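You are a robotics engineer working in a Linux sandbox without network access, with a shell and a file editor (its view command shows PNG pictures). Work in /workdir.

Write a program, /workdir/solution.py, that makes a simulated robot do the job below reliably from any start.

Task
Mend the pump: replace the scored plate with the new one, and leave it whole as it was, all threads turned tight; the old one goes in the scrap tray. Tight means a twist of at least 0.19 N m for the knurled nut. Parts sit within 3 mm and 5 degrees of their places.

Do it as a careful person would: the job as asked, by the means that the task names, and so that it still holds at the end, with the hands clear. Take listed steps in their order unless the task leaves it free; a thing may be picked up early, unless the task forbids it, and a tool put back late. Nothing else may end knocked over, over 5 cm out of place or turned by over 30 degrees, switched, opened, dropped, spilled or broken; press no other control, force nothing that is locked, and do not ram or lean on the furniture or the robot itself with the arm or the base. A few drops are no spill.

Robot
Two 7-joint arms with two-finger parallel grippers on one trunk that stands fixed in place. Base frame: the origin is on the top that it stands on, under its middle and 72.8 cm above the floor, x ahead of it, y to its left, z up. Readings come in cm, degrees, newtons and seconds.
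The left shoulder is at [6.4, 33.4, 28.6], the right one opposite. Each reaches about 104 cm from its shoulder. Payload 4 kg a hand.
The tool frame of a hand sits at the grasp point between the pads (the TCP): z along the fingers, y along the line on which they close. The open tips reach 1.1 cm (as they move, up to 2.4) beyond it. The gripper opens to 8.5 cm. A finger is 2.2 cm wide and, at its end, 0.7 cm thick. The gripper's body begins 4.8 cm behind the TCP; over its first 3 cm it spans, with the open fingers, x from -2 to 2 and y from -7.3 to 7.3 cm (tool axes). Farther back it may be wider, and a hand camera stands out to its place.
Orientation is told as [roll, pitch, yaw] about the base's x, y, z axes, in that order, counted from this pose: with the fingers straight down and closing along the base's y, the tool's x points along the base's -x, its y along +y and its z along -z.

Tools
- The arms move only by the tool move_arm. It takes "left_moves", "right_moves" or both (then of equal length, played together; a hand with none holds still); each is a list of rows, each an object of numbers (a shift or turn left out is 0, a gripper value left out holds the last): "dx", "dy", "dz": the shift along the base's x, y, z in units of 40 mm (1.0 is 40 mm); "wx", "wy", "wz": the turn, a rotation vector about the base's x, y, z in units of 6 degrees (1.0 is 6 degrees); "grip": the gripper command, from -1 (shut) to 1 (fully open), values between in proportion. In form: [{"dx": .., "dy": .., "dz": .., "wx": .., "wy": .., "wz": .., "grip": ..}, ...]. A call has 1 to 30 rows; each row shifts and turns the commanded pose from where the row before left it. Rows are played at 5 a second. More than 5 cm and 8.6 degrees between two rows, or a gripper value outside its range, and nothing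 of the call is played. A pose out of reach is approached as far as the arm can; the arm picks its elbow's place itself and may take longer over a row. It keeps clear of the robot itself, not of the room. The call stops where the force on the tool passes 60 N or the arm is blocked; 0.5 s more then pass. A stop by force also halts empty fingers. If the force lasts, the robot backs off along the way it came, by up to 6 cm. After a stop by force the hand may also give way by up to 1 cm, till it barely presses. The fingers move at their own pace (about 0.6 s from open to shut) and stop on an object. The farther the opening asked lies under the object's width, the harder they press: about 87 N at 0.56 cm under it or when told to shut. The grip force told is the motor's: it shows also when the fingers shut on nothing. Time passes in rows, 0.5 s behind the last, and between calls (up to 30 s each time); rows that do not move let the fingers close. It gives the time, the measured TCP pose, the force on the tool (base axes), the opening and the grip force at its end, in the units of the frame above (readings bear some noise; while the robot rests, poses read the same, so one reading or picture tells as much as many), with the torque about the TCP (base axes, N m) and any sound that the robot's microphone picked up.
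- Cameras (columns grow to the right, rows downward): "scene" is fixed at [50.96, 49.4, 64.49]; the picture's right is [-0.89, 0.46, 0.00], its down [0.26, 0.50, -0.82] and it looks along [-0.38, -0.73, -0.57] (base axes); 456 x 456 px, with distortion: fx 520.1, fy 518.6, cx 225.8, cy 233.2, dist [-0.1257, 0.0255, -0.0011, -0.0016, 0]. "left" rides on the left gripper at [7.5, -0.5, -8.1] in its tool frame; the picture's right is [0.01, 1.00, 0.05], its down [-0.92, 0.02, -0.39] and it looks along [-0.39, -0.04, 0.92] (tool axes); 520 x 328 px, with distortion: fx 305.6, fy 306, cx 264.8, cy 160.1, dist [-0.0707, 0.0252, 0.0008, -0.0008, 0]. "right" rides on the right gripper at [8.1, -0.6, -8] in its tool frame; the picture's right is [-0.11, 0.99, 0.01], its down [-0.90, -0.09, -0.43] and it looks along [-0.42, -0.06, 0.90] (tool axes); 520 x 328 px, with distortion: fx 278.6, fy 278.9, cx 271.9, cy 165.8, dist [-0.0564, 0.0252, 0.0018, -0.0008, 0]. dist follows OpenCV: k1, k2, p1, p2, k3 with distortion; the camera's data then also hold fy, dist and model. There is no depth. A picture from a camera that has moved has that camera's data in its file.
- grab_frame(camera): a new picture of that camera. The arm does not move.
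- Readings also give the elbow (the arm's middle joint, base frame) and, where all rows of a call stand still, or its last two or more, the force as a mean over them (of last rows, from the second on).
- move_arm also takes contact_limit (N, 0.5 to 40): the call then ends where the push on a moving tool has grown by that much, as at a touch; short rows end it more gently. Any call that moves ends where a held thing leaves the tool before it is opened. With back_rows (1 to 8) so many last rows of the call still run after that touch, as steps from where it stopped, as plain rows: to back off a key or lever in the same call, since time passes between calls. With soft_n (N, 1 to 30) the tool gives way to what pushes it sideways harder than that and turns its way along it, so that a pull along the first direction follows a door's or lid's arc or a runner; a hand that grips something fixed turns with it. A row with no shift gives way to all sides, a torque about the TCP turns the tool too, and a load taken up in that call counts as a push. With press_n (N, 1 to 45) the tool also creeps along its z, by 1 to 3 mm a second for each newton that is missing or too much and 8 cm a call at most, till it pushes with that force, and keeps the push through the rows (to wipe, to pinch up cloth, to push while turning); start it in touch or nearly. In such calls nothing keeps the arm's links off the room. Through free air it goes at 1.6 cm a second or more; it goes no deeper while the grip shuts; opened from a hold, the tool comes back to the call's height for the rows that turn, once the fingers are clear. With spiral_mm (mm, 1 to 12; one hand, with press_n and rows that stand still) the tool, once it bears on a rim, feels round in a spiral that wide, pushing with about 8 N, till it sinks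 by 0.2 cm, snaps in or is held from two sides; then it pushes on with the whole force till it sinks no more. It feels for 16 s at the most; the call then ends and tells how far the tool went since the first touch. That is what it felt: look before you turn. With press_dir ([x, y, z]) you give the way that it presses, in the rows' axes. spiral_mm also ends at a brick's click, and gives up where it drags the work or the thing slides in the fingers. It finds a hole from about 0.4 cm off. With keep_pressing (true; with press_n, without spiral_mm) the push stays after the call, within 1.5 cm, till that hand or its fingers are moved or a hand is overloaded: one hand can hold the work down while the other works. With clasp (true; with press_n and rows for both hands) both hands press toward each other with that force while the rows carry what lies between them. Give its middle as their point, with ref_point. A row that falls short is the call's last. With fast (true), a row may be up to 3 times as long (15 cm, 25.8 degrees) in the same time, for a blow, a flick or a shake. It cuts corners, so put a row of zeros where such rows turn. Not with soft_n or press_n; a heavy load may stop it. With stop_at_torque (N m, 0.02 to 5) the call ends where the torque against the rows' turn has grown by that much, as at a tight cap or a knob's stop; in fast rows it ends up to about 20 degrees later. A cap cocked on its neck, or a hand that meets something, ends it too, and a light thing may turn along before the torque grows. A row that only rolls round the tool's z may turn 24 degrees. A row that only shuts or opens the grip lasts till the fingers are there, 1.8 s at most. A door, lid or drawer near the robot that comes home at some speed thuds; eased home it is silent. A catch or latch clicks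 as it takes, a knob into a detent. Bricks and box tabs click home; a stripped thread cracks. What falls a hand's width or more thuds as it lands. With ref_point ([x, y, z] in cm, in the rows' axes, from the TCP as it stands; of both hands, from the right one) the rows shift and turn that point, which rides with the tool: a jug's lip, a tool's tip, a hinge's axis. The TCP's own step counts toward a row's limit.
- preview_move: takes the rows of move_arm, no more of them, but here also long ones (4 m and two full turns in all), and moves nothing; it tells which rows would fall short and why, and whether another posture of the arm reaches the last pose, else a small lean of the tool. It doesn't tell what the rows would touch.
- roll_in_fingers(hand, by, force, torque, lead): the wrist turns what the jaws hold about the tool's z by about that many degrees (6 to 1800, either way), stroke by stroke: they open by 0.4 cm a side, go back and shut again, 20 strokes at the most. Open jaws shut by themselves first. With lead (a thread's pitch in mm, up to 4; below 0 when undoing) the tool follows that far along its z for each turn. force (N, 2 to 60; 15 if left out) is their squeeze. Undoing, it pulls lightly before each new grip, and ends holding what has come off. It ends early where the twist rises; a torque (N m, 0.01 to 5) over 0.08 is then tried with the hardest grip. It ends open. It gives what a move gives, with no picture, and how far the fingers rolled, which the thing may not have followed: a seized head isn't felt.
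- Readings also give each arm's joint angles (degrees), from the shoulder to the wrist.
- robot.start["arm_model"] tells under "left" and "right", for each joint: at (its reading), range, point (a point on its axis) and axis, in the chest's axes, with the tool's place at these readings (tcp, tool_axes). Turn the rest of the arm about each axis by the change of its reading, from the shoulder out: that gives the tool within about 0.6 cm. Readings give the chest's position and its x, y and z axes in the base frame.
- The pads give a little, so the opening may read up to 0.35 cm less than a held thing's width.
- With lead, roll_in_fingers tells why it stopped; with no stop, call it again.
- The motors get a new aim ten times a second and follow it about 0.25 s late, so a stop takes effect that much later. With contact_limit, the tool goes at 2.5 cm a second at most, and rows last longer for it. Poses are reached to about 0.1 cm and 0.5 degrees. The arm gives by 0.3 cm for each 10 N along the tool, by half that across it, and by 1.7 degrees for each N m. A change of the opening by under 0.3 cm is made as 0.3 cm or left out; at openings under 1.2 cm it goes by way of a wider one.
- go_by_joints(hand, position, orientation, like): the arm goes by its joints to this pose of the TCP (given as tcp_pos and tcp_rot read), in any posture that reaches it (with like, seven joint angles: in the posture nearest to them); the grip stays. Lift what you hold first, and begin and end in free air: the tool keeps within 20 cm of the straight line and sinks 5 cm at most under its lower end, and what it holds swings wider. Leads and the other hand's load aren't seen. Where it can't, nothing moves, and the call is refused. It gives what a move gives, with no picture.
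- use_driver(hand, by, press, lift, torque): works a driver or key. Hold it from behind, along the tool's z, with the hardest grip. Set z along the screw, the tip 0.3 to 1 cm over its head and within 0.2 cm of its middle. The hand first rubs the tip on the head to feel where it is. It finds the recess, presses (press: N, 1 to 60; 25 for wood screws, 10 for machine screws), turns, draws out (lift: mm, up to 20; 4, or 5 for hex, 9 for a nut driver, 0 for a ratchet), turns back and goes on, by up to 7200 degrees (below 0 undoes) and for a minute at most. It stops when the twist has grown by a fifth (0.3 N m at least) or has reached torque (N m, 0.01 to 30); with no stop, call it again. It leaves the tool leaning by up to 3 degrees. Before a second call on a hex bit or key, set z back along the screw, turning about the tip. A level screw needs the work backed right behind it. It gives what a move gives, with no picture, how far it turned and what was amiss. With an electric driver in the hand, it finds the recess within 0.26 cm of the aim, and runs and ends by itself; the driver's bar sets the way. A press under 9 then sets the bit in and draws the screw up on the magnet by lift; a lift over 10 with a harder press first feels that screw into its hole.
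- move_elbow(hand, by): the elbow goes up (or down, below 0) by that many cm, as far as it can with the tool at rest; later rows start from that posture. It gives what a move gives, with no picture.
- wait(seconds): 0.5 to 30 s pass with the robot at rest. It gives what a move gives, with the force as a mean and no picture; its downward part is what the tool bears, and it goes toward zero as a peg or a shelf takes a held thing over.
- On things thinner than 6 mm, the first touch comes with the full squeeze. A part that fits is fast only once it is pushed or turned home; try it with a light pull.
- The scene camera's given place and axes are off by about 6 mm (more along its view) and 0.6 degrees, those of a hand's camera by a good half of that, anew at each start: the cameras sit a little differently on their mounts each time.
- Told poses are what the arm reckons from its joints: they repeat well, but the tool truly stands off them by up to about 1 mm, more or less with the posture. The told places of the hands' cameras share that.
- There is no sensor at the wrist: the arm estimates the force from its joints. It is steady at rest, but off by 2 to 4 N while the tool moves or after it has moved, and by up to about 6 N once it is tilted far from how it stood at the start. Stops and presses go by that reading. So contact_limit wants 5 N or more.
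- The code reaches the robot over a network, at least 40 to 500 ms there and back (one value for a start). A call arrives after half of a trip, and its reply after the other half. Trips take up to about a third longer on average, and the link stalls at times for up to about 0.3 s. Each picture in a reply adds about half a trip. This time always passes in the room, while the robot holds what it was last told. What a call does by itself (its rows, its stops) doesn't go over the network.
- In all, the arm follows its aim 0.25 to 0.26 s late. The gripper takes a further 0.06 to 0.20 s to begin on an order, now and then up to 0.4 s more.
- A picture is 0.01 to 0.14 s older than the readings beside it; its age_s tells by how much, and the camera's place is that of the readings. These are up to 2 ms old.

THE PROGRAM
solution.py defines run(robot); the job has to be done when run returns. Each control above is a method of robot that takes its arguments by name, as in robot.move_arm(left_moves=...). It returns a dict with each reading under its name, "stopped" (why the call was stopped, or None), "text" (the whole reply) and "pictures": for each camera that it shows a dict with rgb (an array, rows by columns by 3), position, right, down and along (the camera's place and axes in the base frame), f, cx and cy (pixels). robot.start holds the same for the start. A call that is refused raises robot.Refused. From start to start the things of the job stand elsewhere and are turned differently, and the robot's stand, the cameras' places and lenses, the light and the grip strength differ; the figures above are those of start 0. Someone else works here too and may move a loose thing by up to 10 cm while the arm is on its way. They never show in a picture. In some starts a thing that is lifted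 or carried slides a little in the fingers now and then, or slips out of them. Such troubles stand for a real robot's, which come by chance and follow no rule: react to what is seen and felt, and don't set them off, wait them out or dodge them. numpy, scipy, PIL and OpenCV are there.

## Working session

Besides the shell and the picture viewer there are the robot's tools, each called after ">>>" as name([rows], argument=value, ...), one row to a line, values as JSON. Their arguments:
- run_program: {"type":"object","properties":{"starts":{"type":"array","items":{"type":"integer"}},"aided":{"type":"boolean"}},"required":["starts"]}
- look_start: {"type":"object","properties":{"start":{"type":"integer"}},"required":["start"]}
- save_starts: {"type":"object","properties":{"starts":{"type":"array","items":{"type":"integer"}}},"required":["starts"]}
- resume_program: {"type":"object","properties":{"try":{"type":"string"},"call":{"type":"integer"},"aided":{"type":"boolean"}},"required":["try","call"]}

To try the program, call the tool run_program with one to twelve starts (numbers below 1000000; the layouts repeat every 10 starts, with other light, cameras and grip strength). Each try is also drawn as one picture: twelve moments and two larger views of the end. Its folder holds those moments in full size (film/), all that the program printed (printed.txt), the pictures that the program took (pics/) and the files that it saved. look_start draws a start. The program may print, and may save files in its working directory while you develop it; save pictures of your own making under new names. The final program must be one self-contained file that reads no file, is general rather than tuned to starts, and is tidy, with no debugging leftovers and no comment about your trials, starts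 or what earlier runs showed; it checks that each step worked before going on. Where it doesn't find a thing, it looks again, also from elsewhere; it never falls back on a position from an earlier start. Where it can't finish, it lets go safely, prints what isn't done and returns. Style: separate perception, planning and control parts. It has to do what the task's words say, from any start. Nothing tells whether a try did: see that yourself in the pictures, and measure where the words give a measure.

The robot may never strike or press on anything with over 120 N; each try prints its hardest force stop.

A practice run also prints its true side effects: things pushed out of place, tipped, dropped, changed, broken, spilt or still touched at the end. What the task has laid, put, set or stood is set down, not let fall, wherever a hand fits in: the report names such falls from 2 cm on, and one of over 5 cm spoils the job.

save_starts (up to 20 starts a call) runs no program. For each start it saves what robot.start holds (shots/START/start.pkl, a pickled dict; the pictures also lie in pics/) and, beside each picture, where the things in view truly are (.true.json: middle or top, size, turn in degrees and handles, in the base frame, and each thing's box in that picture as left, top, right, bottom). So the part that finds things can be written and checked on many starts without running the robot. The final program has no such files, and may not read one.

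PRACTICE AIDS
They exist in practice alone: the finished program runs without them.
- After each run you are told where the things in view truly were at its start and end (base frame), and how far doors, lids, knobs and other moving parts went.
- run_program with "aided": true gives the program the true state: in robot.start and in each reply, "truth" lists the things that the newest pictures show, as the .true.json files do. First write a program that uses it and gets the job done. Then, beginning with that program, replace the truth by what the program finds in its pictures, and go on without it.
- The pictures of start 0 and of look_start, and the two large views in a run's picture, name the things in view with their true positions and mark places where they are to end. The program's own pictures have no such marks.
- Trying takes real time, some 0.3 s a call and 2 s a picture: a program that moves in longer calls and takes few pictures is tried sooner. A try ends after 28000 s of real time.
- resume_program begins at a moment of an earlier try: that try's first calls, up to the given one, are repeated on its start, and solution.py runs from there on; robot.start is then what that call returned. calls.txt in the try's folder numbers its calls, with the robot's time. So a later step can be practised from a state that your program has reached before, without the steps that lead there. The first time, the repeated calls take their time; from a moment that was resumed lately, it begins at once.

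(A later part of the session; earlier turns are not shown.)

```bash
cd /workdir && wc -l src/*.py && cat src/p4_plan.py
```

```text
   126 src/p0_base.py
   294 src/p1_shapes.py
   304 src/p2_see.py
   594 src/p3_scene.py
   455 src/p4_plan.py
   805 src/p5_control.py
   123 src/p6_job.py
  2701 total
# ======================================================================================
# Planning
# ======================================================================================
# Costs are weighed against each other as cm of travel; what can't be done costs infinitely much.

def ramp(value, easy, limit):
    """A cost that is nil up to the easy value, grows toward the limit, and is infinite past it."""
    share = (value - easy) / (limit - easy)
    return np.where(share > 1, np.inf, 20 * np.maximum(share, 0) ** 2)


def wrist_of(hand, tools):
    """The wrist's place from the shoulder."""
    return tools[..., :3, 3] - WRIST_TO_TCP * tools[..., :3, 2] - at_height(COLUMNS[hand], SHOULDER_LEVEL)


def twist_of(hand, tools):
    """The way that the hand's camera faces, from the way that the arm points."""
    return wrapped(heading(tools @ FINGERS_DOWN) - bearing(wrist_of(hand, tools)))


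def posture_cost(hand, tools):
    """How near the arm comes to its limits, and to the trunk, with its elbow up."""
    wrist = wrist_of(hand, tools)
    span, outward = length(wrist), unit(wrist[..., :2])
    kink = np.arccos(np.clip((FOREARM ** 2 + span ** 2 - UPPER_ARM ** 2) / (2 * FOREARM * span), -1, 1))
    slope = np.arcsin(wrist[..., 2] / span) - kink
    forearm = at_height(outward * np.cos(slope)[..., None], np.sin(slope))
    bend = np.degrees(np.arccos(np.clip((forearm * tools[..., :3, 2]).sum(-1), -1, 1)))
    other = sum(COLUMNS.values()) - COLUMNS[hand]
    to_pole, to_column = (length(place - outward * np.clip(outward @ place, 0, length(wrist[..., :2]))[..., None])
                          for place in (-COLUMNS[hand], other - COLUMNS[hand]))
    gripper = apply(tools, np.array([[2.0, 0.0, -9.0]]))[..., 0, :2] - other
    lean = tilt(tools @ FINGERS_DOWN)
    return (ramp(span, 29, 25.5) + ramp(span, 69.5, 72.3) + ramp(bend, 24, 11) + ramp(bend, 100, 114)
            + ramp(np.abs(twist_of(hand, tools)) + lean / 2, 135, 165) + ramp(np.abs(bearing(wrist)), 140, 170)
            + ramp(to_pole, 9, 5.5) + ramp(to_column, 14, 10.5) + ramp(length(gripper), 14.8, 13.8)
            + ramp(lean, 45, 62) + 0.3 * lean)


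def finger_points(opening):
    """Points on the ends of the fingers, in the tool's frame."""
    inner, tip = opening / 2, fingertip(opening)
    profile = [(inner, tip), (inner + 0.7, tip), (inner + 1.1, tip - 1.9), (inner + 1.55, tip - 2.9),
               (inner + 2.0, tip - 3.8), (inner + 2.6, tip - 4.4), (inner + 3.1, tip - 5.0)]
    return np.array([(x, side * y, z) for x in np.linspace(-1.1, 1.1, 4) for side in (-1, 1) for y, z in profile])


WRIST_POINTS = np.vstack([at_height(4.8 * direction(np.arange(0, 360, 45)), z) for z in (-9.0, -17.0, -26.0, -35.0)])
HAND_POINTS = np.vstack([  # the gripper's body, the cameras, and the wrist
    at_height(lattice([-2.0, 2.0], np.linspace(-7.3, 7.3, 9)), -4.8).reshape(-1, 3),
    at_height(lattice(np.linspace(4.5, 10.3, 4), [-2.0, 0.0, 2.0]), -6.8).reshape(-1, 3),
    at_height(lattice([7.2], [-4.6, 4.6]), -13.5).reshape(-1, 3),
    WRIST_POINTS,
])
TO_TRUNK = Map.distance_to(Map.relief([ROBOT], 0) > 100)


def widened(layer, radius):
    size = 2 * round(radius / Map.STEP) + 1
    return cv2.dilate(layer, cv2.getStructuringElement(cv2.MORPH_ELLIPSE, (size, size)))


class Terrain:
    """What the tool has to keep clear of: the known things, and as much as unknown clutter could rise."""

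    def __init__(self, scene, without=(), ghosts=()):
        bench = scene.bench
        self.known = Map.relief([*scene.things(without), *ghosts, ROBOT], scene.level)
        if scene.rest.state == "loose" and scene.rest not in without:  # with a margin, or its thin base would pass for bench
            self.known = np.maximum(self.known, widened(Map.relief([scene.rest], scene.level - 1), Map.STEP) + 0.3)
        self.near = widened(self.known, 0.8)
        self.clutter = scene.level + widened(scene.clutter, 1.6)
        self.tops = widened(np.where(self.known < 100, self.known, scene.level), 1.2)
        self.feared = np.maximum(self.tops, self.clutter)
        self.room = Map.distance_to(~bench.free | (self.known > scene.level + 0.1))
        self.inland = Map.distance_to(~bench.inside) - Map.distance_to(bench.inside)

    def cost(self, hand, tools, opening):
        """The cost of having the tool at each of these poses."""
        costs = np.array(posture_cost(hand, tools))
        usable, fingers = np.isfinite(costs), finger_points(opening)
        hand_in, wrist_in = (np.maximum(1.5 - headroom(self.clutter, tools[usable], points), 0)
                             for points in (HAND_POINTS, WRIST_POINTS))
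        costs[usable] += (ramp(headroom(self.known, tools[usable], fingers), -0.1, -0.35)
                          + 5 * (headroom(self.near, tools[usable], fingers) < -0.35)
                          + ramp(headroom(self.near, tools[usable], HAND_POINTS), 1.2, 0.3)
                          + 4 * hand_in + ramp(hand_in, 9.5, 15.5) + 5 * wrist_in ** 2)
        return costs

    def opening_at(self, tool, width):
        """How wide the fingers can stand at this pose, round something of this width."""
        roomy = widened(self.known, Map.STEP)
        gaps = [gap for gap in (1.6, 2.4) if headroom(roomy, tool, finger_points(width + gap)) > -0.1]
        return min(width + max(gaps, default=0.9), FULLY_OPEN)

    def above(self, tools, opening, load, wary=True):
        """The tool's poses, raised till the hand and its load are clear of the things; if wary, of clutter too."""
        points = np.vstack([finger_points(opening), HAND_POINTS, load])
        return shift(z=np.maximum(1.5 - headroom(self.feared if wary else self.tops, tools, points), 0)) @ tools

    def route(self, hand, start, goal, opening, load):
        """The tool's way to a goal: round the arm's own column, and over what stands between.

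        A load may slip, so it stays low, and over bare bench where it can.
        """
        best, least = None, np.inf
        for bulge in disc_of_points(22, 5.5):
            tools = swing(hand, start, goal, bulge)
            if len(load):
                tools[1:-1, 2, 3] = 0
            heights = self.above(tools, opening, load)[:, 2, 3]
            tools[:, 2, 3] = ndimage.maximum_filter1d(ndimage.grey_closing(heights, 9), 3)
            way, under = np.vstack([[start], tools, [goal]]), Map.cells(tools[:, :3, 3])
            hand_gaps, load_gaps = (ramp(TO_TRUNK[Map.cells(apply(tools[1:-1], points))].min(1, initial=9), 3, 0.1)
                                    for points in (HAND_POINTS, load))
            strain = np.minimum(hand_gaps, 100).sum() + np.minimum(posture_cost(hand, tools[2:-2]), 1000).max(initial=0)
            risk = 2 * heights.max() + (self.room[under] < 1).sum() + 0.1 * np.maximum(8 - self.inland[under], 0).sum()
            cost = length(np.diff(way[:, :3, 3], axis=0)).sum() + load_gaps.sum() + strain + risk * (1 if len(load) else 0.1)
            if cost < least:
                best, least = way, cost
        return best


def swing(hand, start, goal, bulge):
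    """Close poses from the start to the goal as the arm's joints would pass them, but for a sideways bulge."""
    ends = np.array([start, goal])
    wrists, twists = wrist_of(hand, ends)[:, :2], twist_of(hand, ends)
    azimuths = bearing(wrists)
    leans = turn(z=-azimuths) @ ends @ FINGERS_DOWN @ turn(z=-twists)
    values = np.column_stack([length(wrists), azimuths, twists, ends[:, 2, 3],
                              Rotation.from_matrix(leans[:, :3, :3]).as_rotvec(degrees=True)])
    count = 3 + int(np.abs(values[1] - values[0]) @ [1, 1, 0.15, 0, 0.3, 0.3, 0] + 2 * length(bulge))
    radius, azimuth, twist, height, *lean = np.linspace(*values, count).T
    tools = turn(z=azimuth) @ turn(*lean) @ turn(z=twist) @ FINGERS_DOWN
    wrists = COLUMNS[hand] + radius[:, None] * direction(azimuth) + np.outer(np.sin(np.linspace(0, np.pi, count)), bulge)
    tools[:, :3, 3] = at_height(wrists + WRIST_TO_TCP * tools[:, :2, 2], height)
    return tools


def upper_side(part, up):
    """The bearing, in its own frame, of the side of a tipped part that points most along a vector."""
    if part.is_round:
        return bearing(up) * (length(up[:2]) > 0.08)
    return np.copysign(90, up[1])


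def grasps_of(part, spins=range(0, 360, 15), leans=None):
    """The ways to take the part across, and their costs. The hand can lean about the line on which it closes.

    Where room is short, the fingers may hold a thick plate by its upper part, and a round part by their corners;
    and they may stand more upright than a plate that leans on something.
    """
    design = part.design
    if part.is_round:
        leans = leans or (np.arange(-180, 180, 7.5) if tilt(part.pose) > 20 else np.arange(-45, 46, 15))
        choices = spins, leans, [0], [0], [0, 0.5, -0.5] if tilt(part.pose) > 20 else [0], [0]
    else:
        cants = [0, 13, -13, 18, -18] if abs(part.pose[2, 1]) > 0.2 else [0]
        choices = [0, 180], np.arange(-40, 41, 5), range(-4, 5), {0, max(part.shape.solids[0].high - 0.7, 0)}, [0], cants
    spin, lean, along, shallow, aside, cant = np.array(list(itertools.product(*choices)), float).T
    pinch, (cosine, sine) = np.where(aside, 0.3, design.pinch), direction(lean).T
    low, high = design.grip_level * part.scale, design.grip_top * part.scale
    depth = pinch * np.abs(cosine) + 1.1 * np.abs(sine)
    level = low + depth + shallow - part.width / 2 * np.abs(direction(cant)[:, 1])
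    if part.is_round:
        level = np.where(cosine > -0.3, np.minimum(level, high - 0.45), np.maximum(high - depth - 0.1, low + 0.3))
    grasps = (shift(along, 0, level) @ turn(z=spin) @ turn(x=cant) @ turn(y=lean) @ FINGERS_DOWN
              @ shift(aside, 0, pinch - fingertip(part.width)))
    x, y, z = apply(inverse(grasps), part.shape.corners).T
    clash = ((np.abs(x) < 1.05) & (np.abs(y) > part.width / 2 + 0.15) & (z < fingertip(part.width) - 0.05)).any(0)
    costs = 0.7 * np.abs(lean) + 3 * along ** 2 + 30 * shallow + 40 * np.abs(aside) + 4 * np.abs(cant)
    return grasps[~clash], costs[~clash]


def face_grasps_of(part, side):
    """The ways to take a part that has this side up from face to face, and their costs."""
    alongs, leans = ([0], range(-30, 31, 15)) if part.is_round else ([0, 2, -2, 4, -4], range(-40, 41, 10))
    along, lean = np.array(list(itertools.product(alongs, leans)), float).T
    tip = -0.6 if part.is_round else part.width / 2 - 1.2
    on_side = turn(y=-90) @ turn(z=-side) @ shift(*-part.shape.middle)
    grasps = (inverse(on_side) @ shift(0, along, tip) @ turn(x=lean) @ turn(z=[90, -90])[:, None] @ FINGERS_DOWN
              @ shift(z=-fingertip(part.shape.height)))
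    return grasps.reshape(-1, 4, 4), np.tile(150 + 0.7 * np.abs(lean) + 3 * along ** 2, 2)


@dataclass
class Move:
    """One carry of a part: by which hand, held how, and to where."""
    cost: float
    hand: str = None
    grasp: np.ndarray = None
    goal: np.ndarray = None
    place: str = None  # "seat", "tray", "bench", or the plate rest's "home"; none for a slide or a shove


def cheapest(moves):
    return min(moves, key=lambda move: move.cost, default=Move(np.inf))


class Planner:
    """Chooses hands, grasps, viewpoints and places on the bench."""
    CHANGE_OF_HANDS, CHANGE_OF_GRASP, TURNED_ROUND = 25, 70, 120

    def __init__(self, scene):
        self.scene = scene
        self.reserved = {}  # room on the bench that is kept for a part
        self.refused = []  # poses of a hand where something went wrong

    def costs(self, terrain, hand, tools, opening):
        costs = terrain.cost(hand, tools, opening)
        for other, pose in self.refused:
            alike = (length((tools - pose)[..., :2, 3]) < 3) & (length((tools - pose)[..., :3, 0]) < 0.4)
            costs = costs + 40 * alike * (other == hand)
        return costs

    def holding_costs(self, terrain, hand, part, poses, grasps):
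        """The cost of each of the grasps of a part, at a pose or at each of several."""
        tools, widths = poses[..., None, :, :] @ grasps, part.width_in(grasps)
        costs = np.zeros(tools.shape[:-2])
        for width in np.unique(widths):
            costs[..., widths == width] = self.costs(terrain, hand, tools[..., widths == width, :, :], width + 0.9)
        return costs

    def bare_spot(self, hand, tool):
        """The tool's pose for a touch of the bare bench near the pump, with the fingers nearly shut."""
        terrain = Terrain(self.scene)
        places = Map.PLACES[::5, ::5][terrain.room[::5, ::5] > 0]
        facings = turn(z=bearing(places - COLUMNS[hand]) + twist_of(hand, tool))
        tools = shift(*places.T, self.scene.level + fingertip(3.0)) @ facings @ FINGERS_DOWN
        costs = (self.costs(terrain, hand, tools, 3.0) + length(places - self.scene.pump.centre[:2])
                 + ramp(terrain.room[Map.cells(places)], 8, 4))
        return tools[costs.argmin()]

    def viewpoint(self, hand, tool, mount, load, target, distance, facing=None):
        """The cost and the tool's pose of a look at the target, past any load; if it can be, from a given side."""
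        aim = unit(np.array([0.55 * bool(len(load)), 0, 1]))
        facings = np.arange(0, 360, 15.0)
        leans = turn(*disc_of_points(38, 12.5).T)
        attitudes = (leans[:, None] @ turn(z=facings) @ FINGERS_DOWN).reshape(-1, 4, 4)
        terrain, options = Terrain(self.scene), []
        wanted = heading(tool @ FINGERS_DOWN) if facing is None else facing
        for farther in (0, 5, 12):
            aimed_at = apply(attitudes @ mount, aim[None] * (distance + farther))[:, 0]
            tools = shift(*(target - aimed_at).T) @ attitudes
            raised = terrain.above(tools, FULLY_OPEN, load)[:, 2, 3] - tools[:, 2, 3]
            costs = (self.costs(terrain, hand, tools, FULLY_OPEN) + 2 * farther + 6 * raised
                     + (0.04 if facing is None else 0.3) * np.abs(wrapped(heading(tools @ FINGERS_DOWN) - wanted)))
            options.append((costs.min(), shift(z=raised[costs.argmin()]) @ tools[costs.argmin()]))
        return min(options, key=lambda option: option[0])

    def goals(self, part, place):
        """The poses that the part may end in, in its seat, at home or in the tray, and their costs."""
        if place == "seat":
            poses = part.twins(self.scene.seat_of(part))
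            return poses, self.TURNED_ROUND * (np.arange(len(poses)) > 0) * (not part.is_nut)
        if place == "home":
            x, y, yaw = np.array(list(itertools.product((-1.5, 0, 1.5), (-1.5, 0, 1.5), (-10, 0, 10)))).T
            return self.scene.rest_home @ shift(x, y) @ turn(z=yaw), 20 * np.hypot(x, y) + 3 * np.abs(yaw)
        tray = self.scene.tray
        x, y, yaw, half_turn = np.array(list(itertools.product(range(-2, 3), (-0.5, 0, 0.5), (-6, 0, 6), (0, 180)))).T
        poses = shift(x, y, TRAY_WALL) @ turn(z=yaw + half_turn)
        leeway = (tray.shape.corners.max(0) - np.abs(apply(poses, part.shape.corners)))[..., :2].min((1, 2))
        return tray.pose @ poses, ramp(leeway, 2.5, 1.0) + np.abs(x) + 4 * np.abs(y) + 0.5 * np.abs(yaw)

    def berths(self, part, terrain, near, side):
        """Poses on the free bench for the part, and their costs.

        One that has tipped this side up may be let go aslant, to settle by itself, or be laid on its side first.
        """
        if part.is_round:
            choices = [(14, 20), (28, 60), (90, 110), (180, 300)] if tilt(part.pose) > 40 else []
        else:
            choices = [(50, 40)] if tilt(part.pose) > 40 else [(9, 20), (18, 30)] if abs(part.pose[2, 1]) > 0.1 else []
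        slants, slant_costs = np.array([(0, 0), *choices]).T
        yaws = np.arange(0, 360, 30 if part.is_round else 15) + heading(part.pose) + side
        attitudes = standing(part.shape, (turn(z=yaws)[:, None] @ turn(y=-slants) @ turn(z=-side)).reshape(-1, 4, 4))
        places = Map.PLACES[::5, ::5][terrain.room[::5, ::5] > 3]
        haul, brink = (1.0, 20) if part.is_round else (0.5, 10)  # what can roll stays near, and well inland
        hurdles = widened(terrain.clutter, 3)
        costs = (sum(haul * length(places - point[:2]) + hurdles[Map.cells(np.linspace(point[:2], places, 30))].max(0)
                     for point in near)
                 + np.maximum(brink - terrain.inland[Map.cells(places)], 0)
                 + np.maximum(10 - TO_TRUNK[Map.cells(places)], 0) + 2 * np.maximum(COLUMNS["left"][0] - places[:, 0], 0))
        poses = shift(*places.T, self.scene.level)[:, None] @ attitudes
        room = np.column_stack([terrain.room[Map.cells(places[:, None] + hull[:, :2])].min(1)
                                for hull in apply(attitudes, part.shape.hull)])
        costs = (costs[:, None] + ramp(room, 5, 1.5) + np.tile(slant_costs, len(yaws))).ravel()
        usable = np.argsort(costs)[:np.isfinite(costs).sum()]
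        return poses.reshape(-1, 4, 4)[usable], costs[usable]

    def move(self, part, place, hand_in_use, grasp=None, gone=()):
        """The next carry that brings the part toward a place; by way of the bench, if one grasp won't do.

        A part that is already held comes with its grasp. For a later carry, some things will be gone.
        """
        terrain = Terrain(self.scene, [part, *gone])

        def departures_with(spins):
            if grasp is not None:
                return {hand_in_use: (grasp[None], np.zeros(1))}
            ways, costs = map(np.concatenate, zip(grasps_of(part, spins), face_grasps_of(part, spins[0])))
            return {hand: shortlist(ways, costs + self.holding_costs(terrain, hand, part, part.pose, ways)
                                    + self.CHANGE_OF_HANDS * (hand != hand_in_use)) for hand in COLUMNS}

        side = upper_side(part, part.pose[2])
        departures = departures_with(side + np.arange(0, 360, 15))
        best, arrivals, near = Move(np.inf), None, [part.centre]
        if place != "bench" and tilt(part.pose) < 40:
            goals, goal_costs = shortlist(*self.goals(part, place), 90)
            best = cheapest(self.carries(terrain, part, departures, goals, goal_costs, place))
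            grasps, grasp_costs = grasps_of(part)
            arrivals = {hand: shortlist(grasps, grasp_costs + self.CHANGE_OF_GRASP + (
                self.holding_costs(terrain, hand, part, goals, grasps) + goal_costs[:, None]).min(0))
                for hand in COLUMNS}
            near.append(goals[0, :3, 3])
        elif part.is_round and tilt(part.pose) >= 40:  # it is turned over in the plane of its easiest grasp
            easiest = min(departures.values(), key=lambda departure: departure[1][0])[0][0]
            side = bearing(0.01 * easiest[:, 0] - easiest[:, 2])
            departures = departures_with([side, side + 180])
            onward = grasps_of(part, [side, side + 180], [0, 37.5, -52.5, -67.5, 127.5, -150])
            arrivals = dict.fromkeys(COLUMNS, shortlist(*onward, 36))
        ghosts = [ghost for other, ghost in self.reserved.items() if other is not part]
        for kept_free in (ghosts, []):
            if best.cost > (self.CHANGE_OF_GRASP if kept_free is ghosts else 1000):
                berths = self.berths(part, Terrain(self.scene, [part], kept_free), near, side)
                best = cheapest([best, self.by_bench(terrain, part, departures, *berths, arrivals)])
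        return best

    def carries(self, terrain, part, departures, goals, goal_costs, place):
        """The best carry to each of the goals. Into its seat, a part has to be held squarely."""
        moves = [[Move(np.inf)] for _ in goals]
        for hand, (grasps, grasp_costs) in departures.items():
            costs = (self.holding_costs(terrain, hand, part, goals, grasps) + grasp_costs + goal_costs[:, None]
                     + ramp(np.abs(grasps[:, 2, 1]) * (place == "seat"), 0.1, 0.2))
            for options, goal, row in zip(moves, goals, costs):
                options.append(Move(row.min(), hand, grasps[row.argmin()], goal, place))
        return [cheapest(options) for options in moves]

    def by_bench(self, terrain, part, departures, berths, berth_costs, arrivals):
        """The best carry to a berth from where one of the arrivals, if any are given, can take the part on."""
        best = Move(np.inf)
        unavoidable = sum(min(costs[0] for _, costs in leg.values()) for leg in (departures, arrivals) if leg)
        for first in range(0, len(berths), 200):
            goals, costs = berths[first:first + 200], berth_costs[first:first + 200]
            if costs[0] + unavoidable >= best.cost:
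                break
            if arrivals:
                costs = np.array([move.cost for move in self.carries(terrain, part, arrivals, goals, costs, "bench")])
            best = cheapest([best, *self.carries(terrain, part, departures, goals, costs, "bench")])
        return best

    def reserve(self, errands, hand):
        """Keep room on the bench for the parts that will need it on their way. Tells whether there is a way for all."""
        self.reserved.clear()
        moves = []
        for part, place in errands:
            moves.append(self.move(part, place, hand, gone=self.scene.parts_that_are("seated")))
            if moves[-1].place == "bench":
                fingers = [] if part.is_round else [block(3, part.width + 4, 0, 1, "grey")]
                self.reserved[part] = Thing(part.name, Shape(part.shape.solids + fingers), moves[-1].goal)
        return all(np.isfinite(move.cost) for move in moves)

    def strokes(self, terrain, hand, nut, pose):
        """The tool's poses along the longest turn that a hand can give a nut at this pose, anticlockwise."""
        facings = bearing(pose[:2, 3] - COLUMNS[hand]) + np.arange(-150, 151, 6)
        height = nut.design.grip_level * nut.scale + fingertip(nut.width)
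        tools = shift(*pose[:3, 3] + UP * height) @ turn(z=facings) @ FINGERS_DOWN
        tools = tools[longest_run(self.costs(terrain, hand, tools, nut.width + 0.9) < 35)]
        spare = max(len(tools) - 41, 0) // 2
        return tools[spare:spare + 41]

    def station_cost(self, terrain, hand, pose):
        """How awkward it would be for one hand to work upright on the pump at this pose, or a little nearer or farther."""
        cost, outward = 0, unit(pose[:2, 3] - COLUMNS[hand])
        for part in map(self.scene.parts.get, ("first nut", "second nut", "scored plate")):
            if part.is_nut:
                tools = self.strokes(terrain, hand, part, pose @ part.seat)
                strayed = shift(*np.outer(outward, [-1, 1]))[:, None] @ tools
                cost += ramp(np.isfinite(posture_cost(hand, strayed)).all(0).sum(), 30, 15)
            else:
                tools = pose @ part.seat @ shortlist(*grasps_of(part), 2)[0]
            lifted = shift(z=[0, 9])[:, None] @ tools
            cost += self.costs(terrain, hand, lifted, part.width + 0.9).max(0).min(initial=np.inf)
        return cost

    def station(self):
        """The hand that is to work on the pump, and where the pump should stand for it."""
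        pump, terrain = self.scene.pump, Terrain(self.scene, self.scene.whole_pump)
        changes = sorted(itertools.product(disc_of_points(18, 1.5), range(-45, 46, 15)),
                         key=lambda change: 2 * length(change[0]) + 0.3 * abs(change[1]))
        best = Move(np.inf)
        for offset, yaw in changes:
            pose, effort = shift(*offset) @ pump.pose @ turn(z=yaw), 2 * length(offset) + 0.3 * abs(yaw)
            effort += 20 * (effort > 0)
            if effort >= best.cost:
                break
            option = cheapest(Move(effort + self.station_cost(terrain, hand, pose), hand, goal=pose) for hand in COLUMNS)
            if option.cost < best.cost and (not effort or self.can_slide(terrain, pose, option.hand)):
                best = option
        return best

    def can_slide(self, terrain, goal, hand):
        pump = self.scene.pump
        room = terrain.room[Map.cells(apply(between(pump.pose, goal, np.linspace(0, 1, 6)), pump.shape.hull))].min(1)
        return room.min() >= min(room[0], 2) - 0.5 and np.isfinite(self.slide(terrain, goal, hand).cost)

    def slide(self, terrain, goal, hand_in_use):
        """How to slide the closed pump to a pose by its cover."""
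        cover, poses = self.scene.parts["cover"], between(self.scene.pump.pose, goal, np.linspace(0, 1, 6))
        grasps, grasp_costs = grasps_of(cover)
        options = []
        for hand in COLUMNS:
            costs = self.holding_costs(terrain, hand, cover, poses @ cover.seat, grasps).max(0) + grasp_costs
            options.append(Move(costs.min() + self.CHANGE_OF_HANDS * (hand != hand_in_use), hand,
                                grasps[costs.argmin()], goal))
        return cheapest(options)

    def shove(self, part, hand_in_use):
        """How the fingertips can bring a hemmed-in part toward open bench: from behind it, or by bearing on its top."""
        terrain, hull = Terrain(self.scene, [part]), apply(part.pose, part.shape.hull)
        walls = (terrain.known > hull[:, 2].min() + 0.4) | ~self.scene.bench.free
        room = Map.distance_to(walls) - Map.distance_to(~walls)
        to_part = Map.distance_to(Map.relief([part], -np.inf) > -np.inf)
        top = apply(part.pose, 2 * part.shape.middle[None])[0] if tilt(part.pose) < 50 else part.centre + UP * part.width / 2
        attitudes = (turn(*disc_of_points(30, 15).T)[:, None] @ turn(z=np.arange(0, 360, 30)) @ FINGERS_DOWN
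                     @ shift(z=-fingertip(NEARLY_SHUT))).reshape(-1, 4, 4)
        grasps, grasp_costs = grasps_of(part, upper_side(part, part.pose[2]) + np.arange(0, 360, 90))
        options = []
        for angle, distance in itertools.product(heading(part.pose) + np.arange(0, 360, 15), (3, 6, 10)):
            way = at_height(direction(angle), 0.0)
            rooms = np.minimum(room[Map.cells(hull + np.linspace(0, distance, 8)[:, None, None] * way)], 3)
            from_trunk = np.minimum(TO_TRUNK[Map.cells(part.centre + np.outer([0, distance], way))], 16)
            gain = (rooms[-1] - rooms[0]).mean() + (rooms[-1].min() - rooms[0].min()) / 2 + np.diff(from_trunk)[0] / 7
            if gain <= 0 or rooms.min() < min(rooms[0].min(), 0.5) - 0.5 or rooms.mean(1).min() < rooms[0].mean() - 0.2:
                continue
            onward = min(np.min(self.holding_costs(terrain, hand, part, shift(*distance * way) @ part.pose, grasps)
                                + grasp_costs, initial=150) for hand in COLUMNS)
            trail = part.centre - np.arange(0, 12, 0.2)[:, None] * way
            behind = trail[np.argmax(to_part[Map.cells(trail)] > 1.6)]
            behind[2] = hull[:, 2].min()
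            for touch, reach, doubt in ((behind, distance + 0.5, 0), (top, distance, 15)):
                tools = shift(*(touch + np.outer([0, reach / 2, reach], way)).T)[:, None] @ turn(z=angle) @ attitudes
                for hand in COLUMNS:
                    costs = self.costs(terrain, hand, tools, NEARLY_SHUT).max(0) + doubt + 2 * distance - 25 * gain + onward
                    options.append(Move(costs.min() + self.CHANGE_OF_HANDS * (hand != hand_in_use), hand,
                                        inverse(part.pose) @ tools[0, costs.argmin()], shift(*reach * way) @ part.pose))
        return cheapest(options)


def shortlist(poses, costs, count=30):
    best = np.argsort(costs, kind="stable")[:max(1, min(count, np.isfinite(costs).sum()))]
    return poses[best], costs[best]
```

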